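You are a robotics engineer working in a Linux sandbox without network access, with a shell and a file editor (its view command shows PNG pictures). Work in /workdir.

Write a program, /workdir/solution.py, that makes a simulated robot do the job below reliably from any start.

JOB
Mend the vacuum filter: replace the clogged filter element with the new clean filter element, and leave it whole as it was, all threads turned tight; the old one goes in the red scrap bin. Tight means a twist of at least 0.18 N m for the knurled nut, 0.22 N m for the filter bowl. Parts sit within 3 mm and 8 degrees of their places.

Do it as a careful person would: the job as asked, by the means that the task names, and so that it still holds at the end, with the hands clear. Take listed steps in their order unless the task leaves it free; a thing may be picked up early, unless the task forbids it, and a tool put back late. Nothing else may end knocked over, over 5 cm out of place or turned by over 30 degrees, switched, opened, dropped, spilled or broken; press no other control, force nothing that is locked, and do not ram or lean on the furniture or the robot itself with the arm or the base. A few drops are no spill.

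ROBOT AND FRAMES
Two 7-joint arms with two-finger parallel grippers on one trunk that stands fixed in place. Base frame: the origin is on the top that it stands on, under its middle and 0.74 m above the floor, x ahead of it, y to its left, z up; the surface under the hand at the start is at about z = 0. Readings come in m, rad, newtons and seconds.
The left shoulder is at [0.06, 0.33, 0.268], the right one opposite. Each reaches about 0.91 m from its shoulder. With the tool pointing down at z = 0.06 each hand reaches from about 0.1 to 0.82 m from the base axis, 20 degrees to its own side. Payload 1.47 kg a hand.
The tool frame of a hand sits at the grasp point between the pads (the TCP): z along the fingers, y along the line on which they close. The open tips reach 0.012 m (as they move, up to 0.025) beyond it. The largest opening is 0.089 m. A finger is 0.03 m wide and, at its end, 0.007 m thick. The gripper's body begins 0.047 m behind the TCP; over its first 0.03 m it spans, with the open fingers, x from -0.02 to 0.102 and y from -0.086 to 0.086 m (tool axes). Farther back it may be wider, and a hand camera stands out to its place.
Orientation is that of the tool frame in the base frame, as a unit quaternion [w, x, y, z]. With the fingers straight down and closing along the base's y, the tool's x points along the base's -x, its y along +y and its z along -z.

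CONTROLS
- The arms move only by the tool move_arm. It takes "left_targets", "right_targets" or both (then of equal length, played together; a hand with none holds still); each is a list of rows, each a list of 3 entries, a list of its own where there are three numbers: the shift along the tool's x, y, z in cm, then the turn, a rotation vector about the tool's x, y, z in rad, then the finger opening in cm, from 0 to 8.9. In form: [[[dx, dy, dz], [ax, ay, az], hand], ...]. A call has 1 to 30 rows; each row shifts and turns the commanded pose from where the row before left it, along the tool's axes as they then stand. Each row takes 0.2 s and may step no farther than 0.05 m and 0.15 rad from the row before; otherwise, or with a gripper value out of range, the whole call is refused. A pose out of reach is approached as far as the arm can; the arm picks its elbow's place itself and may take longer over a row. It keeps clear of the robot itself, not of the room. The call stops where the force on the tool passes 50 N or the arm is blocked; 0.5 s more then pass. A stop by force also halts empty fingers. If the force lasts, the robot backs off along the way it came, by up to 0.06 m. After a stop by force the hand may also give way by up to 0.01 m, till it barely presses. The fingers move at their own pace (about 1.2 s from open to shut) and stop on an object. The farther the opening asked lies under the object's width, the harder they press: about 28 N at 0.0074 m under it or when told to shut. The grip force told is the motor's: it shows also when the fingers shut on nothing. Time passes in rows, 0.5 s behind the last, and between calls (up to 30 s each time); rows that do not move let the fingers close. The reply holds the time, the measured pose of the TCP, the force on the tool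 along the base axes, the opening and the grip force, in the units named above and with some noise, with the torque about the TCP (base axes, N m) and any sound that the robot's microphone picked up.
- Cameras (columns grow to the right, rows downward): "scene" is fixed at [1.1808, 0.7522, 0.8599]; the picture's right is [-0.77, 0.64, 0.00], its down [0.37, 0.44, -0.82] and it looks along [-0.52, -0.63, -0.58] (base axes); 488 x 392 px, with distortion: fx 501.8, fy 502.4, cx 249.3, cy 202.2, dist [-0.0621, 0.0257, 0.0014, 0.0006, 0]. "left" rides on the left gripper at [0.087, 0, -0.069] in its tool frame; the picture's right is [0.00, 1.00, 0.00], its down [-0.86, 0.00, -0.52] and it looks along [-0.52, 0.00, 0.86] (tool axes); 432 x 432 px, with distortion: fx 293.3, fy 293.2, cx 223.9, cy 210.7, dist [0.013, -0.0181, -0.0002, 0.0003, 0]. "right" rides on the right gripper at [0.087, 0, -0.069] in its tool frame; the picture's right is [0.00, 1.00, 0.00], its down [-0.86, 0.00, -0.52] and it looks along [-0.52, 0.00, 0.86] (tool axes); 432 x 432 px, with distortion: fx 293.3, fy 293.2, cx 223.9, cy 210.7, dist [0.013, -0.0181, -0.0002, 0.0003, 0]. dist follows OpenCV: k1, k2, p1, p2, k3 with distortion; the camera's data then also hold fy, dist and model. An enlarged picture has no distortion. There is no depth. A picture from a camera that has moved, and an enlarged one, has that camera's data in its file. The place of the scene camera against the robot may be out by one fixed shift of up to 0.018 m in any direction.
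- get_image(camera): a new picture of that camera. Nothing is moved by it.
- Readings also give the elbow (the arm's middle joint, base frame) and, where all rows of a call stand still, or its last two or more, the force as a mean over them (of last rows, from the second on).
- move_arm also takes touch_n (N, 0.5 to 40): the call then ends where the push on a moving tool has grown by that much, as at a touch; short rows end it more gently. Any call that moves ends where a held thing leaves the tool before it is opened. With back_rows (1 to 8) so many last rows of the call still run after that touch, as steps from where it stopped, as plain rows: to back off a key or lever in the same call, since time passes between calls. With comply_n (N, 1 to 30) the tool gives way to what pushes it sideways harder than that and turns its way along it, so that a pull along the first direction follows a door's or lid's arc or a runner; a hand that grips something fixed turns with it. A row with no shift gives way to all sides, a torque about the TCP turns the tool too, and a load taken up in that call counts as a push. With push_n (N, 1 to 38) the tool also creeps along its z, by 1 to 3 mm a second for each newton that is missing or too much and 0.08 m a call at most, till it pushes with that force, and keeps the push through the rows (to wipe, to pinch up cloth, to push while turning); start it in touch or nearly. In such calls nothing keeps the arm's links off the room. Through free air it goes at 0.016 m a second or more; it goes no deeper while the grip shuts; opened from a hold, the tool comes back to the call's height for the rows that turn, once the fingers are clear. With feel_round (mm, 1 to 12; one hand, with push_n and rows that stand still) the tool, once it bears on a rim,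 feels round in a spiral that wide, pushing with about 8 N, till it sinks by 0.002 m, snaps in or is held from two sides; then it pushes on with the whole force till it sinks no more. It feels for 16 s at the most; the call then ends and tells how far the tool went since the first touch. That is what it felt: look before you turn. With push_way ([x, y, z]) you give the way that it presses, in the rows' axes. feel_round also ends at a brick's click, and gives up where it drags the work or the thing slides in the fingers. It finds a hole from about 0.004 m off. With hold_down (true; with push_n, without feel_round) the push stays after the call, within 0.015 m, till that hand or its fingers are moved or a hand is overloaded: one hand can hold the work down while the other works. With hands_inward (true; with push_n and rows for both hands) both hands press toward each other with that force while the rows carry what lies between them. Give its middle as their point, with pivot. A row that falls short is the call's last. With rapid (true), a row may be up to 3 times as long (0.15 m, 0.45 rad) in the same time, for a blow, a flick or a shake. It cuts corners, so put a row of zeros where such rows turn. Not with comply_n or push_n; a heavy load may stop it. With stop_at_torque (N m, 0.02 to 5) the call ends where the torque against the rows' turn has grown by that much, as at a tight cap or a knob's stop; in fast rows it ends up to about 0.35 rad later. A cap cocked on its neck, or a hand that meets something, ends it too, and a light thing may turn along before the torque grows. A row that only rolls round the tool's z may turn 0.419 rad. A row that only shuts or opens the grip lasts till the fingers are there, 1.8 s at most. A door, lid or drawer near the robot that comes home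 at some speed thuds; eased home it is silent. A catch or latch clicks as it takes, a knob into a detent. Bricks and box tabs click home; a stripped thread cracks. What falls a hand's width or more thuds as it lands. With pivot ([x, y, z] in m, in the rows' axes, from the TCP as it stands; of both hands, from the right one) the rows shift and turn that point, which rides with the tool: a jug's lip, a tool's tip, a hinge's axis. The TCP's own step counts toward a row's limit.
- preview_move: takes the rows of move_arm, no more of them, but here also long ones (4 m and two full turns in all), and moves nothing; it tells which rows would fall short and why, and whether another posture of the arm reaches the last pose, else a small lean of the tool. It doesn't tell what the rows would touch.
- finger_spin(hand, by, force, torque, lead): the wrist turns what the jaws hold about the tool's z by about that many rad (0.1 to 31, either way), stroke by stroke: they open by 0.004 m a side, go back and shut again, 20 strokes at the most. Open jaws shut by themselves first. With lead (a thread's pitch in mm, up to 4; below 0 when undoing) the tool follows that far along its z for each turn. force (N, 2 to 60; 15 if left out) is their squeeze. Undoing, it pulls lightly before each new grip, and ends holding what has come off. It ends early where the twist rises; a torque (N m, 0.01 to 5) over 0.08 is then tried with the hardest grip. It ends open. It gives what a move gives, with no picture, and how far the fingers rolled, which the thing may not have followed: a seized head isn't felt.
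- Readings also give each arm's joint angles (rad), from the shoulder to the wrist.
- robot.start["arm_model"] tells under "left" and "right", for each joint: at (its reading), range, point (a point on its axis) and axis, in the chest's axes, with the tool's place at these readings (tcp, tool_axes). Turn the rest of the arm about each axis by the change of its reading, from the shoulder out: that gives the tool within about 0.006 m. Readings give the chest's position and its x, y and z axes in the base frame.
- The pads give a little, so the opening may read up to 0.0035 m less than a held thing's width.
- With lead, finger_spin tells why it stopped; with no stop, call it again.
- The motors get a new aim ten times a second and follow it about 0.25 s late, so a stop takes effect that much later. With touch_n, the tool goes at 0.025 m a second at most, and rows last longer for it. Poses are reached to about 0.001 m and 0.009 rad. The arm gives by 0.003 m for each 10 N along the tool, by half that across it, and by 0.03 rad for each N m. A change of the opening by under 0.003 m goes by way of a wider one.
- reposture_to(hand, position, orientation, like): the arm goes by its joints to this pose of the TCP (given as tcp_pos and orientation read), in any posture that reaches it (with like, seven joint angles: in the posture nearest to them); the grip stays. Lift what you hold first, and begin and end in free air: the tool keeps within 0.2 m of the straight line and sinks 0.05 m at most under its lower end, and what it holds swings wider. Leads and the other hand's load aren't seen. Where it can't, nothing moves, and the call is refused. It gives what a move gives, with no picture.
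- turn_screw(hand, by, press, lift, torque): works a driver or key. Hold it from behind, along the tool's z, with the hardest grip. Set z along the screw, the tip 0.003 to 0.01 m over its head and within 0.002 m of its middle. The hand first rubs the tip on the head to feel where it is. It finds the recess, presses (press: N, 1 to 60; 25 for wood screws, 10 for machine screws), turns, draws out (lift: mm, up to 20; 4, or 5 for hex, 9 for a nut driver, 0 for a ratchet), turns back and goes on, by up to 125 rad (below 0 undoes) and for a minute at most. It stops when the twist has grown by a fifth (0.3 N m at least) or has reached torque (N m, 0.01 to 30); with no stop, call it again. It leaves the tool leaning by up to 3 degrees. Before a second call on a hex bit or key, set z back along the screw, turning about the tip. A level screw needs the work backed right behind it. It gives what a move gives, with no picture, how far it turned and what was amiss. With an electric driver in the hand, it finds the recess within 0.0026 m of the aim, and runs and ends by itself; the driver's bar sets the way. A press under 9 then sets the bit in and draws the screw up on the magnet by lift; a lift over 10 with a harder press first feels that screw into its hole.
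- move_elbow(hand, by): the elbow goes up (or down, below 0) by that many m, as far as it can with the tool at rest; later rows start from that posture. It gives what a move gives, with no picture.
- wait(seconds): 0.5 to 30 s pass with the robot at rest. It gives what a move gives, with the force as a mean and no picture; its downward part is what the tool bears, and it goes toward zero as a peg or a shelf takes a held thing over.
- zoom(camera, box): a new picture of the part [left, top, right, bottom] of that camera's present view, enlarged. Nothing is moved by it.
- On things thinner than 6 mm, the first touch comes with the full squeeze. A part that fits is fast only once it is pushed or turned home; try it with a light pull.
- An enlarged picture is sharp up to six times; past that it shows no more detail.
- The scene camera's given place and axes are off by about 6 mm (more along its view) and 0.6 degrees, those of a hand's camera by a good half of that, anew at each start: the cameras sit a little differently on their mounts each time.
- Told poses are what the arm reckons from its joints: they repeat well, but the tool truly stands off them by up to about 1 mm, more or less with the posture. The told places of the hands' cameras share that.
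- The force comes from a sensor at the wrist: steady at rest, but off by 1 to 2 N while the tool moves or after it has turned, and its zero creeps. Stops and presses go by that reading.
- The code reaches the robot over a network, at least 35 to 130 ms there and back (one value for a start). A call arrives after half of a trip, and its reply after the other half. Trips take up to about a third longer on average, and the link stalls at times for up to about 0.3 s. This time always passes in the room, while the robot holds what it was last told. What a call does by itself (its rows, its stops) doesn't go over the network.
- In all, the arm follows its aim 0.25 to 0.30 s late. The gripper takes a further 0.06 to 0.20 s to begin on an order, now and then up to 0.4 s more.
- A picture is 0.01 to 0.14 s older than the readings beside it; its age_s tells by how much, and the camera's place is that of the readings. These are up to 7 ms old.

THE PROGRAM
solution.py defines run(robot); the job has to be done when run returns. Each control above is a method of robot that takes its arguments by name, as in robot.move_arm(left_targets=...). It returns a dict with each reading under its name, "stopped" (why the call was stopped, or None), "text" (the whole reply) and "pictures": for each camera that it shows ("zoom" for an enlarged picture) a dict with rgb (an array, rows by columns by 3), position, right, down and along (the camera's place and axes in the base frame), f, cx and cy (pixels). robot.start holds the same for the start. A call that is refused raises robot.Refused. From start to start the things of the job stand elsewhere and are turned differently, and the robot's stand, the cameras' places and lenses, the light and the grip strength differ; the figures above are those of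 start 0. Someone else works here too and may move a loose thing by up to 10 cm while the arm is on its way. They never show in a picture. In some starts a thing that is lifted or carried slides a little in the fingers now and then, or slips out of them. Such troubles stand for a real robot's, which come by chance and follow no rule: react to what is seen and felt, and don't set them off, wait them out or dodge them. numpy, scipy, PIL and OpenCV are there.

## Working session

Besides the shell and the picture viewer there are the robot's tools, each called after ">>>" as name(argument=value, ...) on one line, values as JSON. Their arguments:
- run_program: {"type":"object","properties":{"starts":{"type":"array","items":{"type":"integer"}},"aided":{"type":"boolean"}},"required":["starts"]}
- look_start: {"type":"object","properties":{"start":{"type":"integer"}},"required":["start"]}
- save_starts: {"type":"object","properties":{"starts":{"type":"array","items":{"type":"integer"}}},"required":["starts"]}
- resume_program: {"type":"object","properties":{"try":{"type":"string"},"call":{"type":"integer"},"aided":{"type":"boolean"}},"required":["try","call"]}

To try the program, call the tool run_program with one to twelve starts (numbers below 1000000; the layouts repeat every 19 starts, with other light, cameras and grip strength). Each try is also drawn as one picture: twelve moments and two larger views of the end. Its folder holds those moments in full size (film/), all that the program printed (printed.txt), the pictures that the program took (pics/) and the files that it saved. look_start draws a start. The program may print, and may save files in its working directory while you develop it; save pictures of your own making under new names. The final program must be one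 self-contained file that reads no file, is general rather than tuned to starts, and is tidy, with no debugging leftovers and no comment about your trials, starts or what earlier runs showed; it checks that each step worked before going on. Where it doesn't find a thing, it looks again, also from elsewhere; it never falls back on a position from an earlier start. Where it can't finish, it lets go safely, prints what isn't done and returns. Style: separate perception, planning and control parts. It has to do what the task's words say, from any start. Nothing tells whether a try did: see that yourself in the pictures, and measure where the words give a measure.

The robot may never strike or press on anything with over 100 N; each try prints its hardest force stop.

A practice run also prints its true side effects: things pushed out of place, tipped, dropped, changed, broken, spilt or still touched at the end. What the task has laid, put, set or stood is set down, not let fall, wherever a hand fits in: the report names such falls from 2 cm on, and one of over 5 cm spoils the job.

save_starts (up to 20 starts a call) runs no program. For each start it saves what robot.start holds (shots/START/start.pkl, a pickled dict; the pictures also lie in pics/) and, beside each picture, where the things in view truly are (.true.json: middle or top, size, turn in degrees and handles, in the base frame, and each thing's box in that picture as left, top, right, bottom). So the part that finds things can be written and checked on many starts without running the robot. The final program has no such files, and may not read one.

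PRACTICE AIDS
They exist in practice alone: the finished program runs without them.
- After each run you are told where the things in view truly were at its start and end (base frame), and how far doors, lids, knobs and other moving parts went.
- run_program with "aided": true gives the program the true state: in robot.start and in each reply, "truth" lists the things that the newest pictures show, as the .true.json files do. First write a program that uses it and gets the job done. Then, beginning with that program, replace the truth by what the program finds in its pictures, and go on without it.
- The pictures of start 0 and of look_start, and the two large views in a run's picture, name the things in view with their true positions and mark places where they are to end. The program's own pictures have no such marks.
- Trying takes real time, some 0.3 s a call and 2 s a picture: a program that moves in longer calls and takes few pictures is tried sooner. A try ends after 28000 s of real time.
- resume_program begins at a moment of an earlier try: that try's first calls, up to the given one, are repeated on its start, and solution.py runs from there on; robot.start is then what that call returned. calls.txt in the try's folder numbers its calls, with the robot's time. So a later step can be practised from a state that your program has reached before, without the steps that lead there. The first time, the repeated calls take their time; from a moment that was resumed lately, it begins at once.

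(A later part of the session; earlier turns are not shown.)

```bash
cd /workdir; cat src/20_planning.py src/30_control.py
```

```text
# ======================================================================== planning

SWINGS = np.linspace(-2.4, 2.4, 17)     # yaws of the tool, from the way that the arm points
TILTS = (-0.6, -0.45, -0.25, 0.0, 0.25, 0.5, 0.7, 0.97)     # a quarter turn that keeps the hand off the table


def bearing(side, point):
    """The way that the arm points when it works at the point."""
    x, y, _ = point - SHOULDERS[side]
    return float(np.arctan2(y, x))


def spare_reach(side, places, tool_z=-UP):
    """How far each place of the TCP is from being too far off, or too near, for the arm."""
    flange = places - 0.247 * tool_z - SHOULDERS[side]
    along = flange @ tool_z
    across = np.linalg.norm(flange - along[..., None] * tool_z, axis=-1)
    return np.minimum(0.644 - np.hypot(along, across - 0.076), apart(flange, np.zeros(3)) - 0.17)


def forearm_balls(side, place, axes):
    """Balls, in the frame of a tool that stands so, that fill the wrist and the forearm with the elbow up."""
    inward = -heading(bearing(side, place)) @ axes
    wrist = np.r_[0.076 * unit(inward[:2]), -0.25]
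    line = SHOULDERS[side] - place - axes @ wrist
    bend = np.sqrt(max(0.324 ** 2 - line @ line / 4, 0))
    elbow = 0.55 * line + (bend - 0.07) * unit(np.cross(np.cross(line, UP), line))
    return np.array([(*wrist + share * elbow @ axes, 0.055) for share in (0, 0.25, 0.5, 0.75)])


def way_round(side, start, goal):
    """Poses from one to the other: straight, or in an arc where that would pass near the arm's own foot."""
    shoulder = SHOULDERS[side]
    if apart(np.linspace(start.pos, goal.pos, 9), shoulder).min() > 0.25:
        return [start, goal]
    ends = [(bearing(side, pose.pos), apart(pose.pos, shoulder), pose.pos[2], pose.yaw, pose.tilt) for pose in (start, goal)]
    arc = np.linspace(*ends, int(abs(ends[0][0] - ends[1][0]) / 0.4) + 2)[1:-1]
    return [start, *(Pose(at(shoulder + out * heading(way), z), yaw, tilt) for way, out, z, yaw, tilt in arc), goal]


def passing_gap(part):
    """A finger gap that passes round the part."""
    return 2 * part.radius + 0.019


def upright_tilt(grip):
    """The tilt of the tool at which a part, lying so in the tool frame, is upright."""
    tilt = float(np.arctan2(grip.axis[0], -grip.axis[2]))
    return tilt if abs(tilt) > 0.025 else 0.0


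def resting_tilt(grip):
    """A tilt at which the part can be put on the table, and by how many quarter turns it is then from upright."""
    tilts = wrapped(upright_tilt(grip) + np.pi / 2 * np.array([0, 1, -1, 2]))
    allowed = np.clip(tilts, TILTS[0] - 0.05, TILTS[-1] + 0.08)
    best = np.argmax(abs(tilts - allowed) < 0.15)
    return round(float(allowed[best]), 6), (0, 1, 1, 2)[best]


def grip_on(part, lie, place, axes):
    """How the part lies in the frame of a tool that stands so, once the fingers have centred it."""
    grip = Lie(((lie.foot - place) @ axes) * [1, 0, 1], unit((lie.axis @ axes) * [1, 0, 1]))
    if part.reversible and abs(upright_tilt(grip) - np.mean(TILTS)) > np.pi / 2:
        return Lie(grip.point(part.height), -grip.axis)
    return grip


def regrips(part, grip, tilt):
    """How often the part has to be put down and taken anew before it is well held, upright at that tilt."""
    slid = grip.point(part.hold) - PAD * UP
    if abs(upright_tilt(grip) - tilt) < 0.1 and abs(slid[0]) < 0.01 and abs(slid[2]) < 0.003 + 0.15 * part.height:
        return 0
    return 1 + resting_tilt(grip)[1]


def rested(part, lie):
    """How a part comes to rest on the table when it is let go so, just over it."""
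    axis = np.sign(lie.axis[2]) * UP if abs(lie.axis[2]) > 0.7 else unit(at(lie.axis, 0))
    lie = lie_about(part, lie.middle(part), axis)
    return lie.moved(-lie.bottom(part) * UP)


def loaded_balls(part, grip, gap):
    """Balls that fill the hand, opened so far, and the part in it."""
    skin = grip.skin(part)
    return np.vstack([hand_balls(gap), np.c_[skin, np.zeros(len(skin))]])


class Bench:
    """What is known of the table and the things on it, and the choice of poses and ways among them."""

    def __init__(self, views, stud):
        self.views, self.stud, self.bin = views, stud, None
        self.fitted = [OLD, CAP, NUT, BOWL]
        self.loose, self.lost = {}, {}
        self.cells = grid((0.35, 0.0), 0.8, 0.005)
        self.bare = bare_table(views, self.cells)
        self.mark(apart(self.cells, stud) < 0.08)
        scrap_bin = find_bin(views)
        if scrap_bin:
            self.put_bin(scrap_bin, views)
        self.inland = 0.005 * ndimage.distance_transform_edt(table_top(self.bare))

    # ---- what is where

    def mark(self, known):
        """Note cells as known. What is neither that nor bare table counts as clutter: leaflet, wall, table's edge."""
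        self.bare |= known | ndimage.binary_closing(self.bare | known, np.ones((4, 4)))
        self.clutter = 0.005 * (ndimage.distance_transform_edt(self.bare) - ndimage.distance_transform_edt(~self.bare))
        self.bulky = 0.005 * ndimage.distance_transform_edt(self.clutter > -0.04) - 0.04

    def put_bin(self, scrap_bin, views):
        self.bin = scrap_bin
        from_bin, red = self.from_bin(self.cells), np.any([view.shows("red", self.cells) for view in views], 0)
        self.mark((from_bin < 0.02) | (from_bin < 0.1) & red)

    def lose(self, part, near):
        self.fitted = [other for other in self.fitted if other is not part]
        self.loose.pop(part, None)
        self.lost[part] = near

    def note(self, part, lie):
        self.lost.pop(part, None)
        if apart(lie.foot, self.stud) < 0.0025 and lie.axis[2] > 0.99 and lie.foot[2] < part.seat + part.travel + 0.001:
            self.fitted.append(part)
        else:
            self.loose[part] = lie
            self.mark(apart(self.cells, lie.middle(part)) < part.radius + 0.015)

    def lookup(self, chart, points):
        index = ((points[..., :2] - self.cells[0, 0, :2]) / 0.005).reshape(-1, 2).T
        return ndimage.map_coordinates(chart, index, order=1, mode="nearest").reshape(points.shape[:-1])

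    def from_bin(self, points, box=BIN_OUTSIDE):
        return outside_box((points - self.bin[0]) @ about_z(self.bin[1]), box)

    def is_scrapped(self):
        return OLD in self.loose and self.from_bin(self.loose[OLD].middle(OLD), BIN_INSIDE) < 0 \
            and self.loose[OLD].bottom(OLD) < 0.02

    def filter_top(self):
        askew = [lie.skin(part)[:, 2].max() for part, lie in self.loose.items() if apart(lie.foot, self.stud) < 0.03]
        return max([STUD_TOP + 0.04 * bool(self.lost), *askew] + [part.seat + part.height for part in self.fitted])

    def posts(self, but=None):
        """Upright cylinders (middle, radius, height) round the filter, the loose parts and the robot's feet."""
        posts = [(self.stud, 0.073, 0.014), (self.stud, 0.055, 0.05), (self.stud, 0.028, self.filter_top()),
                 (np.zeros(3), 0.05, 0.12), (np.array([0.04, 0, 0]), 0.035, 0.12), (np.array([-0.05, 0, 0]), 0.05, 0.5)]
        posts += [(shoulder, *size) for shoulder in SHOULDERS.values() for size in ((0.07, 0.1), (0.045, 0.35))]
        for part, lie in self.loose.items():
            if part is not but:
                skin = lie.skin(part)
                posts.append((lie.middle(part), apart(skin, lie.middle(part)).max(), skin[:, 2].max()))
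        return posts

    def is_open(self, points):
        """Whether a part can lie at each point: on the table, and not within something bulky."""
        return (self.lookup(self.inland, points) > 0.01) & (self.lookup(self.bulky, points) > 0.004)

    def is_free(self, part, lie):
        """Whether the part can lie so, without being inside anything that is known."""
        middle = lie.middle(part)
        others = [other.middle(its) for its, other in self.loose.items()]
        others += [at(self.stud, its.seat + its.height / 2) for its in self.fitted if its.reversible and part.reversible]
        return self.is_open(middle) and all(np.linalg.norm(middle - other) > 0.012 for other in others)

    def floor(self, point):
        """Height of what a part at that point would lie on."""
        return BIN_FLOOR if self.from_bin(point) < 0 else 0.0

    def suspects(self, views, part, tried=()):
        """Places, other than the tried ones, at which a lost part may have its middle, the likeliest first."""
        near = self.lost[part]
        points = grid(near, 0.48, 0.004)[..., None, :] + np.array([0.01, 0.03, 0.05])[:, None] * UP
        score = find_loose(views, part, points)
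        by_filter = apart(points, self.stud) < 0.09
        score[by_filter] -= 0.8 * np.maximum(find_loose(self.views, part, points[by_filter]), 0)
        places = peaks(points, score * self.is_open(points) * (1 - apart(points, near)), 0.05, 12)
        if apart(near, self.stud) < 0.15 and BOWL not in self.fitted:
            places.insert(int(apart(near, self.stud) > 0.04), at(self.stud, part.seat + part.height / 2 + 0.01))
        return [place for place in places if all(np.linalg.norm(place - old) > 0.012 for old in tried)][:4]

    # ---- room to move

    def clearance(self, side, points, but=None):
        """Distance of points on that arm from everything but the table top and the named part."""
        z, clutter = points[..., 2], self.lookup(self.clutter, points)
        sides = [(apart(points, middle) - radius, z - top) for middle, radius, top in self.posts(but)]
        sides.append((apart(points, SHOULDERS[OTHER[side]]) - 0.12, abs(z - 0.27) - 0.17))
        if self.bin:
            sides.append((np.maximum(self.from_bin(points), -self.from_bin(points, BIN_INSIDE)), z - BIN_RIM))
        gaps = [np.where((a > 0) & (b > 0), np.hypot(a, b), np.maximum(a, b)) for a, b in sides]
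        slope = np.max([clutter, 0.37 * (z - 0.03) + 0.93 * clutter, z - 0.27], 0)
        return np.min([*gaps, slope, self.lookup(self.inland, points)], 0)

    def room(self, side, pose, balls, but=None, enough=0.025):
        """The least clearance of the balls and the forearm in a pose, which may have many places."""
        balls = np.vstack([balls, forearm_balls(side, pose.pos.reshape(-1, 3).mean(0), pose.axes)])
        gaps = self.clearance(side, pose.pos[..., None, :] + balls[:, :3] @ pose.axes.T, but) - balls[:, 3]
        return np.minimum(gaps.min(-1), enough) + 0.05 * (np.minimum(gaps, 0.05).mean(-1) - 0.05)

    def route(self, side, start, goal, balls):
        """Waypoints up, across and down, as low as leaves room."""
        options = []
        for z in np.unique(np.maximum(np.arange(0.12, 0.41, 0.02), min(start.pos[2], goal.pos[2]))):
            way = way_round(side, start.at(max(z, start.pos[2])), goal.at(max(z, goal.pos[2])))
            poses = [pose for here, there in zip(way, way[1:]) for pose in here.steps_to(there, 0.02)]
            room = min(self.room(side, pose, balls, enough=0.015) for pose in poses)
            short = min(0, *(spare_reach(side, pose.pos, pose.axes[:, 2]) for pose in way))
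            options.append((room + 3 * short - 0.02 * (way[0].pos[2] + way[-1].pos[2]), [*way, goal]))
            if room > 0.013:
                break
        return best_of(options)[1]

    def handiest_side(self):
        things = np.array([self.stud, self.stud, self.bin[0] if self.bin else self.stud])
        return min(SHOULDERS, key=lambda side: ((apart(things, SHOULDERS[side]) - 0.43) ** 4).sum())

    def lookout(self, side, point):
        """The place nearest over the point at which the hand can turn round, clear of walls and of the robot."""
        cells, out = self.cells, apart(self.cells, SHOULDERS[side])
        room = np.min([out - 0.28, 0.6 - out, apart(cells, SHOULDERS[OTHER[side]]) - 0.26,
                       apart(cells, np.zeros(3)) - 0.16, cells[..., 0] - 0.12, self.inland - 0.14], 0)
        merit = 10 * np.minimum(room, 0) - apart(cells, point)
        return at(cells[np.unravel_index(merit.argmax(), merit.shape)], 0.31)

    # ---- poses, each with its merit and best first

    def grip_poses(self, side, part, tilt, swing):
        """Poses for taking a loose part that is wanted upright at that tilt."""
        lie = self.loose[part]
        way, lying = bearing(side, lie.foot), np.hypot(*lie.axis[:2])
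        along = wrapped(np.arctan2(lie.axis[1], lie.axis[0]) - way + np.array([0, np.pi]))
        place = lie.point(part.height / 2 + (part.hold - part.height / 2) * lie.axis[2])
        options = []
        for turn, lean in product(along[abs(along) < 2.8] if lying > 0.15 else SWINGS, {tilt, *TILTS}):
            pad = PAD * UP + lying ** 2 * np.array([np.copysign(0.005, lean - 0.2), 0, 0.006])
            pose = pose_with(pad, place, way + turn, lean)
            pose = pose.at(max(pose.pos[2], max(lie.bottom(part), 0) + finger_depth(lean) + 0.0005))
            if spare_reach(side, np.array([pose.pos, pose.pos + 0.1 * UP]), pose.axes[:, 2]).min() > 0:
                work = 0.02 * regrips(part, grip_on(part, lie, pose.pos, pose.axes), tilt) + 0.01 * abs(lean - tilt)
                room = self.room(side, pose, hand_balls(passing_gap(part)), part)
                options.append((room - work - 0.0005 * abs(turn - swing), pose))
        return best_first(options)

    def way_out(self, side, part):
        """The shift that frees a part which has rolled against something, or None if fingers fit on both sides."""
        lie = self.loose[part]
        if abs(lie.axis[2]) > 0.3:
            return None
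        across = unit(np.cross(lie.axis, UP))
        shifts = np.array([0, 0.025, -0.025, 0.04, -0.04, 0.055, -0.055])[:, None] * across
        fingers = lie.middle(part) + np.outer([1, -1], across) * (part.radius + 0.012)
        room = np.minimum(self.clearance(side, shifts[:, None] + fingers, part).min(1), 0.025)
        return shifts[room.argmax()] if room[0] < min(0.004, room.max() - 0.004) else None

    def drag_poses(self, side, part):
        """Poses with the fingers at the ends of a lying part or, if it is too long, on its back; and their gap."""
        lie = self.loose[part]
        by_ends = part.height < WIDE_OPEN - 0.02
        gap, tip = (part.height + 0.014, -0.006) if by_ends else (1.4 * part.radius, 0.7 * part.radius)
        way = bearing(side, lie.foot)
        turns = wrapped(np.arctan2(lie.axis[1], lie.axis[0]) - way + np.pi / 2 * (by_ends + np.array([0, 2])))
        poses = [pose_with(TIP * UP, lie.middle(part) + tip * UP, way + turn, tilt)
                 for turn, tilt in product(turns, (0.0, 0.3, -0.3) if by_ends else [0.0])]
        return best_first((self.room(side, pose, hand_balls(gap), part), pose) for pose in poses), gap

    def free_spots(self, part, sides):
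        """Places near the filter where the part is clear of everything and in easy reach of those arms."""
        spots = grid(self.stud, 0.4, 0.01)
        gaps = [self.lookup(self.clutter, spots) - 0.04, self.from_bin(spots) - 0.015]
        gaps += [apart(spots, middle) - radius - 0.4 * min(top, 0.25) for middle, radius, top in self.posts(part)]
        gaps += [apart(spots, SHOULDERS[OTHER[side]]) - 0.19 for side in sides]
        room = np.minimum(np.min(gaps, 0) - part.radius - 0.3 * part.height, 0.042)
        reach = np.minimum(np.min([spare_reach(side, spots + 0.15 * UP) for side in sides], 0), 0.11)
        merit = room + 0.4 * reach + 2 * np.minimum(reach - 0.01, 0) - 0.2 * apart(spots, self.stud)
        merit[(room < 0) | (reach < 0)] = -1
        return [(merit[apart(spots, spot) == 0][0], spot) for spot in peaks(spots, merit, -1, 40)]

    def resting_poses(self, side, taker, part, grip, swing):
        """Poses that put a held part on the table, as nearly upright as can be, for the taker to take it again."""
        tilt, quarters = resting_tilt(grip)
        balls, options = loaded_balls(part, grip, passing_gap(part)), []
        for (merit, spot), turn in product(self.free_spots(part, {side, taker}), SWINGS):
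            middle = at(spot, part.radius if quarters == 1 else part.height / 2)
            poses = [pose_with(grip.middle(part), middle, bearing(side, spot) + turn, tilt)]
            if quarters == 1:
                x, y, _ = poses[0].axes @ grip.axis
                poses.append(pose_with(PAD * UP, middle, np.arctan2(y, x), TILTS[0]))
                merit -= 0.02 * abs(wrapped(poses[1].yaw - bearing(taker, spot)))
            reach = min(spare_reach(side, pose.pos + 0.1 * UP, pose.axes[:, 2]) for pose in poses)
            if reach > 0:
                merit += 3 * min(self.room(side, pose, balls, part) for pose in poses) + 0.5 * min(reach, 0.08)
                options.append((merit - 0.0015 * abs(turn - swing) - 0.015 * abs(turn * tilt), poses[0]))
        return best_first(options)

    def stud_poses(self, side, tool_point, z, balls, tilt, swing):
        """Poses that bring a point of the tool to that height on the filter's axis."""
        poses = [pose_with(tool_point, at(self.stud, z), bearing(side, self.stud) + turn, tilt) for turn in SWINGS]
        return best_first((self.room(side, pose, balls[balls[:, 2] < -0.05]) - 0.002 * abs(turn - swing), pose)
                          for turn, pose in zip(SWINGS, poses))

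    def bin_poses(self, side, grip, tilts):
        """Poses that stand the gripped old element in the bin, or hold it just over its floor."""
        local = np.array(list(product(np.linspace(-0.015, 0.015, 5), np.linspace(-0.025, 0.045, 8), (0, 0.007, 0.014))))
        places = local @ about_z(self.bin[1]).T + self.bin[0]
        balls, options = loaded_balls(OLD, grip, 2 * OLD.radius + 0.008), []
        for turn, tilt in product(np.linspace(-2.6, 2.6, 27), tilts):
            pose = pose_with(grip.middle(OLD), np.zeros(3), bearing(side, self.bin[0]) + turn, tilt)
            pose = replace(pose, pos=places + at(pose.pos, BIN_FLOOR - (grip.skin(OLD) @ pose.axes[2]).min()))
            reach = np.minimum(*(spare_reach(side, pose.pos + z * UP, pose.axes[:, 2]) for z in (0, 0.09)))
            if reach.max() > 0:
                merit = (self.room(side, pose, balls, OLD, 0.015) - 0.5 * local[:, 2] + 0.2 * np.minimum(reach, 0.02)
                         - 0.005 * abs(tilt) - 0.02 * abs(tilt - upright_tilt(grip)) - 0.0003 * abs(turn) - (reach < 0))
                options.append((merit.max(), replace(pose, pos=pose.pos[merit.argmax()])))
        return best_first(options)

    def scrap_poses(self, side):
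        """Poses in the bin for all the tilts with which the old element might be taken."""
        ups = {tilt: Pose(np.zeros(3), 0.0, tilt).axes[2] for tilt in TILTS[:-1]}
        return best_first(option for tilt, up in ups.items()
                          for option in self.bin_poses(side, Lie(PAD * UP - OLD.hold * up, up), [tilt]))

# ======================================================================== control

class Trouble(Exception):
    """A step did not work."""


class Lost(Trouble):
    """A part is not where it was thought to be."""

    def __init__(self, part, how, near=None):
        super().__init__(f"the {part.name} {how}")
        self.part, self.near = part, near


class Arm:
    """One arm with its gripper and camera. It keeps track of the pose that the robot was last told."""

    def __init__(self, robot, side):
        self.robot, self.side = robot, side
        self.reading = robot.start
        self.gap = WIDE_OPEN
        self.part = self.grip = None
        self.parked = False
        self.eye_shift = np.zeros(3)
        self.home = bearing(side, self.place)
        self.lens = dict(robot.start["pictures"][side])
        self.lens["position"] = np.array(self.lens["position"]) - self.place
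        for key in ("position", "right", "down", "along"):
            self.lens[key] = np.array(self.lens[key]) @ self.axes
        self.adopt_measured()

    def read(self, name):
        return np.array(self.reading[f"{self.side}_{name}"], float)

    @property
    def place(self):
        return self.read("tcp_pos")

    @property
    def axes(self):
        return Rotation.from_quat(np.roll(self.read("orientation"), -1)).as_matrix()

    @property
    def wrist(self):
        """The last joint's angle, counted like yaw."""
        return self.read("joint angles")[6] * (1 if self.side == "left" else -1)

    @property
    def swing(self):
        return self.pose.yaw - bearing(self.side, self.pose.pos)

    def adopt_measured(self):
        """Go on from where the tool is measured to be."""
        axes = self.told_axes = self.axes
        near = bearing(self.side, self.place) + self.wrist
        yaw = near + wrapped(np.arctan2(axes[0, 1], -axes[1, 1]) - near)
        tilt = np.arctan2(axes[2, 0], -axes[2, 2])
        self.pose = Pose(self.place, yaw, tilt if abs(tilt) > 0.025 else 0.0)

    def rows(self, poses, gap):
        place, axes, rows = self.pose.pos, self.told_axes, []
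        for pose in poses:
            turn = Rotation.from_matrix(axes.T @ pose.axes).as_rotvec()
            rows.append([np.round(100 * (pose.pos - place) @ axes, 5).tolist(), np.round(turn, 7).tolist(), round(100 * gap, 2)])
            place, axes = pose.pos, pose.axes
        return rows

    def steps(self, goals, step):
        poses = [] if np.allclose(self.told_axes, self.pose.axes) else [self.pose]
        for start, goal in zip((self.pose, *goals), goals):
            if not (np.allclose(start.pos, goal.pos) and np.allclose((start.yaw, start.tilt), (goal.yaw, goal.tilt))):
                poses += start.steps_to(goal, step)
        return poses or [self.pose]

    def can_go(self, *goals):
        poses = self.steps(goals, 0.08)
        poses = poses[::-1][::len(poses) // 30 + 1][::-1]
        try:
            return "every row is in reach" in self.robot.preview_move(**{f"{self.side}_targets": self.rows(poses, self.gap)})
        except self.robot.Refused:
            return False

    def move(self, *goals, step=0.04, loaded=False, **options):
        """Go through the poses. True if a touch or twist that was asked for ended the move."""
        poses = self.steps(goals, step)
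        self.parked = False
        while poses:
            batch, poses = poses[:30], poses[30:]
            self.reading = self.robot.move_arm(**{f"{self.side}_targets": self.rows(batch, self.gap)}, **options)
            self.pose, self.told_axes = batch[-1], batch[-1].axes
            stopped = self.reading["stopped"]
            miss = np.linalg.norm(self.place - self.pose.pos) + 0.05 * np.linalg.norm(self.axes - self.told_axes)
            if stopped and "touch_n" in options and apart(self.place, self.pose.pos) < 0.003:
                self.pose = self.pose.at(self.place[2])
            elif stopped or "push_n" in options or miss > (0.008 if loaded else 0.0025):
                self.adopt_measured()
            if self.part and not self.holds(self.part):
                part, self.part = self.part, None
                raise Lost(part, "slipped out of the fingers", None if stopped else batch[len(batch) // 2].pos)
            if stopped and options or "push_n" in options:
                return True
            if stopped or miss > 0.01:
                raise Trouble(f"the {self.side} arm did not get where it was sent")
        return False

    def lower(self, z, force=4):
        """Go straight down to that height. True if something was touched first."""
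        return self.move(self.pose.at(z), step=0.005, touch_n=force)

    def open(self, gap):
        self.part, self.gap = None, gap
        self.move(loaded=True)

    def holds(self, part):
        return abs(self.read("finger_gap") - 2 * part.radius) < 0.0045

    def shut(self, part):
        self.gap = 2 * part.radius - 0.01
        self.move(loaded=True)
        if not self.holds(part) or self.read("finger_force") < 8:
            self.move(loaded=True)
        if not self.holds(part):
            self.open(passing_gap(part))
            raise Lost(part, "is not between the fingers")

    def take(self, part, lie):
        """Note that the part, lying so, is now in the hand."""
        self.part, self.grip = part, grip_on(part, lie, self.place, self.axes)

    def held(self):
        return Lie(self.place + self.axes @ self.grip.foot, self.axes @ self.grip.axis)

    def balls(self):
        """Balls that fill the hand and what it holds."""
        return loaded_balls(self.part, self.grip, passing_gap(self.part)) if self.part else hand_balls(self.gap)

    def use_tool(self, name, **arguments):
        self.reading = getattr(self.robot, name)(hand=self.side, **arguments)
        self.adopt_measured()

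    def raise_elbow(self, limit):
        """Bring the elbow back over the line from shoulder to hand, if it has strayed beyond the limit."""
        across = heading(bearing(self.side, self.place) + np.pi / 2)
        if abs((self.read("elbow") - SHOULDERS[self.side]) @ across) > limit:
            self.use_tool("move_elbow", by=0.2)

    def home_pose(self, out, z):
        return Pose(at(SHOULDERS[self.side] + out * heading(self.home), z), self.home)

    def park(self):
        """Stand the arm up over its own foot, out of the other arm's way."""
        self.move(self.home_pose(0.3, 0.57), self.home_pose(0.22, 0.63), step=0.048)
        self.parked = True

    def would_see(self, pose, point):
        lens = View(self.lens, hidden=finger_corners(WIDE_OPEN))
        return lens.shows("any", (grid(point, 0.03, 0.03) + point[2] * UP - pose.pos) @ pose.axes).all()

    def picture(self, hidden=()):
        hidden = [*hidden, *finger_corners(float(self.read("finger_gap"))) @ self.axes.T + self.place]
        if self.part:
            hidden.append(self.held().skin(self.part))
        picture = self.robot.get_image(camera=self.side)["pictures"][self.side]
        return View(picture, self.axes @ self.eye_shift, hidden)

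    def close_up(self, points, margin):
        """An enlarged view of the points and that much around them."""
        lens = View(self.lens, self.eye_shift)
        pixels, depths = lens.project((points - self.place) @ self.axes)
        size = min(lens.clear.shape)
        half = np.clip(np.ptp(pixels, axis=0).max() / 2 + margin * lens.focal[0] / depths.mean(), size / 12, size / 2)
        middle = np.clip((pixels.min(0) + pixels.max(0)) / 2, half, size - half)
        box = np.rint(np.r_[middle - half, middle + half]).astype(int).tolist()
        return View(self.robot.zoom(camera=self.side, box=box)["pictures"]["zoom"], self.axes @ self.eye_shift)
```

```bash
cd /workdir; sed -n 1,290p src/40_job.py
```

```text
STROKE = 5.4    # turn of the wrist between two grips on a thread
TRIES = 8       # at one step


def convincing(part, match):
    return match > 0.63 * part.clear_match


class Job:
    """The steps of the repair. The main arm does them; the other helps where that one cannot reach."""

    def __init__(self, robot):
        self.arms = {side: Arm(robot, side) for side in SHOULDERS}
        self.scene = View(robot.start["pictures"]["scene"])
        self.troubles = Trouble, robot.Refused
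        self.arm = self.main = self.bench = None
        self.balked, self.visited = [], []

    # ---- getting about

    def use(self, side):
        """Work with that arm from now on, while the other stands clear."""
        other = self.arms[OTHER[side]]
        if other is self.arm:
            self.travel(other.home_pose(0.36, 0.33))
        if not other.parked:
            other.park()
        self.arm = self.arms[side]
        return self.arm

    def way_to(self, goal):
        return self.bench.route(self.arm.side, self.arm.pose, goal, self.arm.balls())

    def travel(self, goal):
        self.arm.move(*self.way_to(goal), step=0.03 if self.arm.part else 0.045)
        self.arm.raise_elbow(0.05)

    def over(self, pose):
        """The pose raised until hand and load are above the loose things and, if near it, above the filter."""
        balls, bench = self.arm.balls(), self.bench
        height = bench.filter_top() + 0.014 if apart(pose.pos, bench.stud) < 0.07 else 0.1
        return pose.at(max(pose.pos[2], height - (balls[:, :3] @ pose.axes[2] - balls[:, 3]).min()))

    def withdraw(self):
        if self.over(self.arm.pose).pos[2] > self.arm.pose.pos[2]:
            self.arm.move(self.over(self.arm.pose), step=0.025)

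    def reachable(self, options):
        """The best of the options that the arm can get to and has not been balked at, or None."""
        for merit, pose in options[:100]:
            balked = any(apart(pose.pos, old.pos) < 0.02 and np.allclose(pose.axes, old.axes, atol=0.4) for old in self.balked)
            if not balked and self.arm.can_go(*self.way_to(self.over(pose)), pose):
                return merit, pose
        return None

    def approach(self, options, what):
        """Go over the best reachable pose, and give that pose."""
        option = self.reachable(options)
        if not option:
            self.balked = []
            raise Trouble(f"{what} is out of reach")
        self.travel(self.over(option[1]))
        return option[1]

    # ---- finding things

    def turn_round(self, place, swings=(-2.1, 0.0, 2.1)):
        """Stop at the place with each of the swings in turn."""
        arm = self.arm
        if not arm.part:
            arm.gap = WIDE_OPEN
        for swing in sorted(swings, reverse=bool(arm.swing > 0)):
            self.travel(Pose(place, bearing(arm.side, place) + swing))
            yield arm

    def look_over(self, point):
        """Wide views from over the point, with the parts whose places are known blanked out."""
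        known = [lie.skin(part, 0.004) for part, lie in self.bench.loose.items()]
        return [arm.picture(known) for arm in self.turn_round(self.bench.lookout(self.arm.side, point))]

    def look_about(self, point):
        """Sets of wide views: twice from over the point, then from places round it."""
        places = [self.bench.lookout(self.arm.side, point)] * 2
        for way in heading(np.arange(6) * np.pi / 3):
            place = self.bench.lookout(self.arm.side, point + 0.25 * way)
            if apart(places, place).min() > 0.12:
                places.append(place)
        return map(self.look_over, places)

    def first_views(self):
        """Wide views from both hands, turned round where they stand."""
        views = []
        for arm in self.arms.values():
            start = arm.pose
            for swing in np.copysign(2.1, arm.swing) * np.array([1, 0, -1]):
                arm.move(replace(start, yaw=bearing(arm.side, start.pos) + swing))
                views.append(arm.picture())
        return views

    def survey(self):
        """Find the filter and the bin, and choose the main arm. The hand stays high until the filter is certain."""
        views = self.bench.views if self.bench else self.first_views()
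        places = find_filter([self.scene, *views]) + find_filter([self.scene]) + list(0.4 * heading(np.array([0, 0.6, -0.6])))
        place = min(places, key=lambda place: sum(apart(place, old) < 0.03 for old in self.visited))
        self.visited.append(place)
        self.bench = Bench(views, place)
        self.main = self.use(self.bench.handiest_side()).side
        views += self.look_over(place)
        stud = min(find_filter(views[-3:]) or [place], key=lambda found: apart(found, place))
        if apart(stud, place) > 0.06:
            raise Trouble("the filter is not in sight")
        self.bench = bench = Bench(views, self.calibrate(stud, self.bench.lookout(self.main, stud), 0.003))
        bench.stud = self.calibrate(bench.stud, at(bench.stud, bench.filter_top() + 0.03), 0.0012)
        if not bench.bin:
            self.bench = Bench(views + self.seek_bin(bench.stud), bench.stud)
        self.bench.lose(NEW, bench.stud)

    def calibrate(self, stud, place, tolerance):
        """Look at the nut from all sides: that tells how the camera sits on the hand, and gives the filter's axis."""
        guess, rows, seen = Lie(at(stud, NUT.seat), UP), [], []
        for swings in ((-2.1, 0.0, 2.1), (-2.6, -1.0, 1.0)):
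            for arm in self.turn_round(place, swings):
                match, lie = fit_near(arm.close_up(guess.skin(NUT), 0.02), NUT, guess, 0.02, 0.007)
                if match > 0.45:
                    rows.append(np.c_[np.eye(3)[:, :2], -arm.axes])
                    seen.append(lie.foot - NUT.seat * UP)
            for chosen in combinations(range(len(seen)), 3):
                left, right = np.vstack([rows[i] for i in chosen]), np.concatenate([seen[i] for i in chosen])
                answer, _, _, spread = np.linalg.lstsq(left, right, rcond=None)
                if abs(left @ answer - right).max() < tolerance and spread.min() > 1 and abs(answer[2:]).max() < 0.02:
                    arm.eye_shift = arm.eye_shift + answer[2:]
                    return at(answer, 0)
        raise Trouble("the filter is not in sight")

    def seek_bin(self, near):
        """Find the bin anew. Gives the views that show it."""
        for views in self.look_about(near):
            found = find_bin(views)
            if found:
                self.bench.put_bin(found, views)
                return views
        raise Trouble("the scrap bin is not in sight")

    def examine(self, part, middle):
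        """Look from three sides at a place where the part may be. Gives the best match and lie."""
        arm, bench = self.arm, self.bench
        place = bench.lookout(arm.side, middle)
        poses = {swing: Pose(place, bearing(arm.side, place) + swing) for swing in SWINGS[1:-1]}
        swings = [swing for swing, pose in poses.items() if arm.would_see(pose, middle)]
        if not swings:
            return 0.0, None
        low = min(middle[2] + 0.16, place[2])
        room = min(bench.room(arm.side, pose.at(low), hand_balls(WIDE_OPEN)) for pose in poses.values())
        if apart(place, middle) < 0.02 and room > 0.008:
            place = at(place, low)
        views = [arm.close_up(middle[None], 0.02 + np.hypot(part.radius, 0.7 * part.height))
                 for arm in self.turn_round(place, {swings[0], swings[len(swings) // 2], swings[-1]})]
        match, lie = fit_anyhow(views, part, middle, bench.floor(middle))
        return match * bench.is_free(part, lie), lie

    def locate(self, part, hints=()):
        """Find a lost part: at the hinted places, else wherever a look about suggests."""
        bench, tried = self.bench, []
        self.use(self.main)
        for places in chain([hints], (bench.suspects(views, part, tried) for views in self.look_about(bench.lost[part]))):
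            fits = [(0.0, None)]
            for place in places:
                tried.append(place)
                fits.append(self.examine(part, place))
                if fits[-1][0] > 0.9 * part.clear_match:
                    break
            match, lie = best_of(fits)
            if convincing(part, match):
                bench.note(part, lie)
                return
        raise Trouble(f"the {part.name} is not to be found")

    def look_again(self, part, middle):
        """See how a part has come to rest that was let go there."""
        self.bench.lose(part, middle)
        self.locate(part, [middle])

    def find_spare(self):
        if NEW in self.bench.lost:
            self.locate(NEW, self.bench.suspects(self.bench.views, NEW))

    def see_fitted(self, part, expected):
        """Height of the part's foot on the filter; the expected one if the picture does not tell."""
        stud = self.bench.stud
        match, lie = fit_on_stud(self.arm.close_up(Lie(at(stud, part.seat + 0.004), UP).skin(part), 0.01), part, stud)
        return lie.foot[2] if convincing(part, match) else expected

    def see_loose(self, part, reach):
        """Make sure that the part lies where it is thought to. Gives how far off the main arm's camera finds it."""
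        old, exact = self.bench.loose[part], self.arm.side == self.main
        raised = old.bottom(part) > 0.001
        reach, unsure = (reach, 0.004 * raised) if exact else (0.014, 0.007)
        match, lie = fit_near(self.arm.close_up(old.skin(part), reach + 0.004), part, old, reach, unsure)
        if not convincing(part, match):
            raise Lost(part, "is not where it was")
        shift = (lie.middle(part) - old.middle(part)) * [exact, exact, exact and raised]
        self.bench.loose[part] = old.moved(shift)
        return shift

    def see_held(self):
        """Measure how the part now sits in the fingers."""
        arm = self.arm
        if arm.side == self.main:
            match, lie = fit_held(arm.close_up(arm.held().skin(arm.part), 0.01), arm.part, arm.held(), arm.axes)
            if convincing(arm.part, match):
                arm.take(arm.part, lie)

    # ---- on the table

    def drag(self, part, shift):
        """Draw a lying part along the table."""
        arm = self.use(self.main)
        options, gap = self.bench.drag_poses(arm.side, part)
        arm.gap = gap
        pose = self.approach(options, f"the {part.name}")
        self.see_loose(part, 0.006)
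        arm.lower(pose.pos[2], 2)
        arm.open(min(gap, part.height - 0.004))
        arm.move(arm.pose.moved(shift + 0.001 * UP), step=0.005, touch_n=6)
        arm.open(gap)
        self.withdraw()
        self.look_again(part, self.bench.loose[part].middle(part) + shift)

    def pick_up(self, part, taker, tilt):
        """Take a loose part, with the taker's hand if that reaches it."""
        bench = self.bench
        shift = bench.way_out(self.main, part)
        if shift is not None and self.use(self.main) and self.reachable(bench.drag_poses(self.main, part)[0]):
            self.drag(part, shift)
        for side in (taker, OTHER[taker]):
            options = bench.grip_poses(side, part, tilt if side == taker else 0.0, 2.4 if part.pitch else self.arms[side].swing)
            option = options and self.use(side) and self.reachable(options)
            if option:
                break
        arm = self.arm
        arm.gap = passing_gap(part)
        pose = self.approach([option] if option else [], f"the {part.name}")
        pose = pose.moved(self.see_loose(part, 0.02))
        arm.move(pose.at(arm.pose.pos[2]))
        touched = arm.lower(pose.pos[2]) and arm.place[2] > pose.pos[2] + 0.002 + 0.1 * part.height
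        pose = pose.moved(self.see_loose(part, 0.006))
        if touched:
            self.balked.append(pose)
            raise Trouble(f"the fingers do not get round the {part.name}")
        if np.linalg.norm(pose.pos - arm.place) > 0.001:
            arm.move(arm.pose.moved(pose.pos - arm.place), step=0.005, touch_n=4)
        arm.shut(part)
        arm.take(part, bench.loose.pop(part))
        self.withdraw()

    def set_down(self, pose, gap):
        """Lower the held part until it touches, and let go."""
        arm, part = self.arm, self.arm.part
        arm.lower(arm.pose.pos[2] - arm.held().bottom(part) - 0.005, 3)
        lie = arm.held()
        if lie.bottom(part) > 0.02:
            self.balked.append(pose)
            raise Trouble(f"something is in the way of the {part.name}")
        self.bench.note(part, rested(part, lie))
        arm.open(gap)
        self.withdraw()

    def put_aside(self, taker):
        """Put the held part on a free spot of the table, as nearly upright as the grip allows."""
        arm, part = self.arm, self.arm.part
        pose = self.approach(self.bench.resting_poses(arm.side, taker, part, arm.grip, arm.swing), "every free spot")
        self.see_held()
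        tilt, _ = resting_tilt(arm.grip)
        if 0.05 < abs(tilt - pose.tilt) < 0.5:
            arm.move(pose_with(arm.grip.middle(part), arm.held().middle(part), pose.yaw, tilt))
        self.set_down(pose, passing_gap(part))

    def fetch(self, part, side, tilt):
        """Get the part into that hand, upright at that tilt, by way of the table as often as it takes."""
        for _ in range(6):
            if not self.arm.part:
                self.pick_up(part, side, tilt)
            if self.arm.side == side and not regrips(part, self.arm.grip, tilt):
                return
            self.put_aside(side)
            self.look_again(part, self.bench.loose[part].middle(part))
        raise Trouble(f"the {part.name} cannot be got upright")
```

```bash
cd /workdir; sed -n 291,530p src/40_job.py
```

```text
    def plan_scrapping(self):
        """The arm that takes the old element to the bin, and the tilt that it needs there."""
        plans = []
        for side in (self.main, OTHER[self.main]):
            options = self.bench.scrap_poses(side)
            if options and not (plans and plans[0][0] > min(options[0][0] - 0.003, 0.003)):
                option = self.use(side) and self.reachable(options)
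                plans += [(option[0], (side, option[1].tilt))] if option else []
        if not plans:
            self.balked = []
            raise Trouble("the scrap bin is out of reach")
        return best_of(plans)[1]

    def put_in_bin(self):
        arm, bench = self.arm, self.bench
        option = self.reachable(bench.bin_poses(arm.side, arm.grip, upright_tilt(arm.grip) + np.array([0, -0.12, 0.12])))
        if not option:
            self.put_aside(self.main)
            raise Trouble("the scrap bin is out of reach")
        self.travel(self.over(option[1]))
        if not bin_is_there(arm.picture(), bench.bin):
            expected = bench.bin[0]
            self.seek_bin(expected)
            if apart(expected, bench.bin[0]) > 0.015:
                raise Trouble("the scrap bin has been moved")
            self.travel(self.over(option[1]))
        self.see_held()
        self.set_down(option[1], 2 * OLD.radius + 0.01)

    # ---- on the filter

    def grip_pose(self, part, foot_z, yaw, tilt=0.0):
        return pose_with(PAD * UP, at(self.bench.stud, foot_z + part.hold), yaw, tilt)

    def middle_yaw(self):
        """The yaw over the filter at which the wrist is in the middle of its range."""
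        arm = self.arm
        return bearing(arm.side, self.bench.stud) + arm.swing - 1.06 * arm.wrist

    def regrip(self, part, way, expected):
        """Open, wind the wrist back for a stroke that way (+1 undoes), and grip again. Gives the part's height."""
        arm = self.arm
        if arm.gap < 2 * part.radius:
            arm.open(2 * part.radius + 0.011)
        arm.raise_elbow(0.11)
        arm.move(Pose(at(self.bench.stud, arm.pose.pos[2]), self.middle_yaw() - way * STROKE / 2))
        foot_z = self.see_fitted(part, expected)
        pose = self.grip_pose(part, foot_z, arm.pose.yaw)
        if abs(pose.pos[2] - arm.pose.pos[2]) > 0.0012:
            arm.move(pose)
        arm.shut(part)
        return foot_z

    def unscrew(self, part, foot_z):
        """Turn the part off under a light pull, until it follows a lift."""
        arm, stud = self.arm, self.bench.stud
        lead = part.pitch * STROKE / (2 * np.pi)
        heights = []
        for _ in range(16):
            heights.append(self.regrip(part, 1, foot_z))
            if len(heights) > 2 and heights[-1] - heights[-3] < 0.6 * lead and heights[-1] < part.seat + part.travel / 2:
                arm.use_tool("finger_spin", by=-2.0, force=60, lead=-1000 * part.pitch)
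                heights = []
                continue
            start, foot_z = arm.pose, heights[-1] + lead
            slow = [start.screwed(stud, turn, 0) for turn in np.arange(0.06, 0.5, 0.06)] if len(heights) == 1 else []
            end = start.screwed(stud, STROKE, lead)
            arm.move(*slow, (slow or [start])[-1].moved(0.0015 * UP), end.moved(0.0015 * UP), loaded=True)
            if foot_z > part.seat + 0.7 * part.travel:
                if not arm.move(end.moved(0.0065 * UP), step=0.0025, touch_n=4, loaded=True):
                    arm.take(part, Lie(at(arm.place, arm.place[2] - start.pos[2] + heights[-1]), UP))
                    return
            arm.move(end, loaded=True)
        raise Trouble(f"the {part.name} does not come off its thread")

    def take_off(self, part, tilt=0.0):
        """Lift the topmost part off the filter."""
        arm, bench = self.use(self.main), self.bench
        arm.gap = passing_gap(part)
        pose = self.approach(bench.stud_poses(arm.side, PAD * UP, part.seat + part.hold, arm.balls(), tilt,
                                              -2.4 if part.pitch else arm.swing), "the filter")
        foot_z = self.see_fitted(part, part.seat)
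        z = pose.pos[2] + foot_z - part.seat
        if arm.lower(z, 6) and arm.place[2] > z + 0.003:
            raise Lost(part, "is in the way of the fingers")
        if part.pitch:
            self.unscrew(part, foot_z)
        else:
            arm.shut(part)
            arm.take(part, Lie(at(bench.stud, foot_z), UP))
        bench.fitted.remove(part)
        self.withdraw()

    def put_on(self):
        """Bring the held part down over the stud until it rests on its seat or on the start of its thread."""
        arm, bench, part = self.arm, self.bench, self.arm.part
        entry, rest = bench.filter_top(), part.seat + part.travel
        yaw = self.approach(bench.stud_poses(arm.side, arm.grip.foot, rest, arm.balls(), upright_tilt(arm.grip),
                                             2.4 if part.pitch else arm.swing), "the filter").yaw
        self.see_held()
        if regrips(part, arm.grip, 0.0):
            raise Trouble(f"the {part.name} has slid in the fingers")
        arm.move(pose_with(arm.grip.foot, at(bench.stud, entry + 0.006), yaw, upright_tilt(arm.grip)))
        arm.lower(arm.pose.pos[2] - (entry - rest) - 0.012, 3 if part.pitch else 7)
        if arm.held().foot[2] > rest + 0.0012:
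            self.see_held()
        if arm.held().foot[2] > rest + 0.0012 and apart(arm.held().foot, bench.stud) < 0.003:
            arm.move(push_n=8, feel_round=4, loaded=True)
            self.see_held()
        if arm.held().foot[2] > rest + 0.0015:
            raise Trouble(f"the {part.name} does not go on")
        bench.fitted.append(part)
        arm.part = None

    def wind_up(self, part):
        """Turn on in small steps from a fresh grip. True if the part bears well over the twist asked for."""
        arm = self.arm
        rest, twists = arm.read("torque")[2], []
        for _ in range(14):
            arm.move(arm.pose.screwed(self.bench.stud, -0.1, 0), loaded=True)
            twists.append(arm.read("torque")[2] - rest)
            if twists[-1] > 2 * part.tight or len(twists) > 3 and min(twists[-4:]) > 1.3 * part.tight:
                return True
            if len(twists) > 3 and max(twists[-4:]) < 0.8 * part.tight:
                return False
        arm.use_tool("finger_spin", by=2.0, force=60, torque=1.5 * part.tight, lead=1000 * part.pitch)
        return "torque asked for" in (arm.reading["stopped"] or "")

    def screw_down(self, part):
        """Turn the gripped part down its thread until it is seated and tight."""
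        arm, stud = self.arm, self.bench.stud
        lead, high = part.pitch / (2 * np.pi), part.travel
        start = arm.pose.moved(-0.0004 * UP)
        for _ in range(14):
            turn = self.middle_yaw() - STROKE / 2 - start.yaw
            shares = np.linspace(0, 1, int(abs(turn) / (0.14 if start.tilt else 0.41)) + 2)
            stopped = arm.move(*(start.screwed(stud, s * turn, s * np.clip(-high, lead * turn, 0)) for s in shares),
                               loaded=True, stop_at_torque=0.25)
            high = self.regrip(part, -1, part.seat + high + lead * (arm.pose.yaw - start.yaw)) - part.seat
            if stopped and high > 0.0025:
                raise Trouble(f"the {part.name} binds above its seat")
            if (stopped or high < 0.0002) and self.wind_up(part):
                return
            start = arm.pose
        raise Trouble(f"the {part.name} does not get tight")

    # ---- whole steps; each can be taken up again after a trouble

    def remove(self, part):
        if part in self.bench.fitted:
            self.take_off(part)
        elif part in self.bench.loose and apart(self.bench.loose[part].middle(part), self.bench.stud) < 0.09:
            self.pick_up(part, self.main, 0.0)
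        if self.arm.part:
            self.put_aside(self.main)

    def scrap(self):
        if self.bench.is_scrapped():
            return
        if not self.arm.part:
            side, tilt = self.plan_scrapping()
            if OLD in self.bench.fitted:
                self.take_off(OLD, tilt if side == self.main else 0.0)
            self.fetch(OLD, side, tilt)
        self.put_in_bin()

    def install(self, part):
        if part in self.bench.fitted:
            self.take_off(part)
        self.fetch(part, self.main, 0.0)
        self.put_on()
        if part.pitch:
            self.screw_down(part)
        self.arm.open(passing_gap(part))
        self.withdraw()
        if self.see_fitted(part, part.seat if part.pitch else np.inf) > part.seat + 0.002:
            raise Lost(part, "is not down on its seat")

    def let_go(self):
        """Get the hand clear; fingers that hold no loose part open first."""
        arm = self.arm
        if not arm.part and arm.read("finger_force") > 3:
            arm.open(min(float(arm.read("finger_gap")) + 0.015, WIDE_OPEN))
        self.withdraw()

    def stand_clear(self):
        if self.arm.part:
            self.put_aside(self.arm.side)
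        self.travel(Pose(self.bench.lookout(self.arm.side, self.arm.place), self.arm.pose.yaw))

    def steps(self):
        return [("find the filter and the scrap bin", self.survey), ("find the clean element", self.find_spare),
                *((f"take off the {part.name}", partial(self.remove, part)) for part in (BOWL, NUT, CAP)),
                ("put the clogged element in the bin", self.scrap),
                *((f"fit the {part.name}", partial(self.install, part)) for part in (NEW, CAP, NUT, BOWL)),
                ("take the hand away", self.stand_clear)]

    def attempt(self, step):
        """Do a step. After a trouble, get clear, find what was lost and take the step up again."""
        for tries in range(1, TRIES + 1):
            try:
                if tries > 1 and self.arm:
                    self.let_go()
                    for part in list(self.bench.lost):
                        self.locate(part)
                return step()
            except self.troubles as trouble:
                if isinstance(trouble, Lost):
                    self.bench.lose(trouble.part, self.arm.place if trouble.near is None else trouble.near)
                if tries == TRIES:
                    raise

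    def give_up(self):
        """Put down what is held, on a free spot or else just where the hand is, and get clear."""
        with suppress(*self.troubles):
            self.let_go()
            self.stand_clear()
        if self.arm.part:
            with suppress(*self.troubles):
                self.arm.lower(0.0, 3)
                self.arm.open(passing_gap(self.arm.part))
                self.withdraw()


def run(robot):
    job = Job(robot)
    steps = job.steps()
    for done, (_, step) in enumerate(steps):
        try:
            job.attempt(step)
        except job.troubles as trouble:
            if job.arm:
                job.give_up()
            print(f"Stopped because {trouble}. Not done: {'; '.join(name for name, _ in steps[done:])}.")
            return
    print("The element is changed, nut and bowl are tight, and the old element is in the bin.")
```

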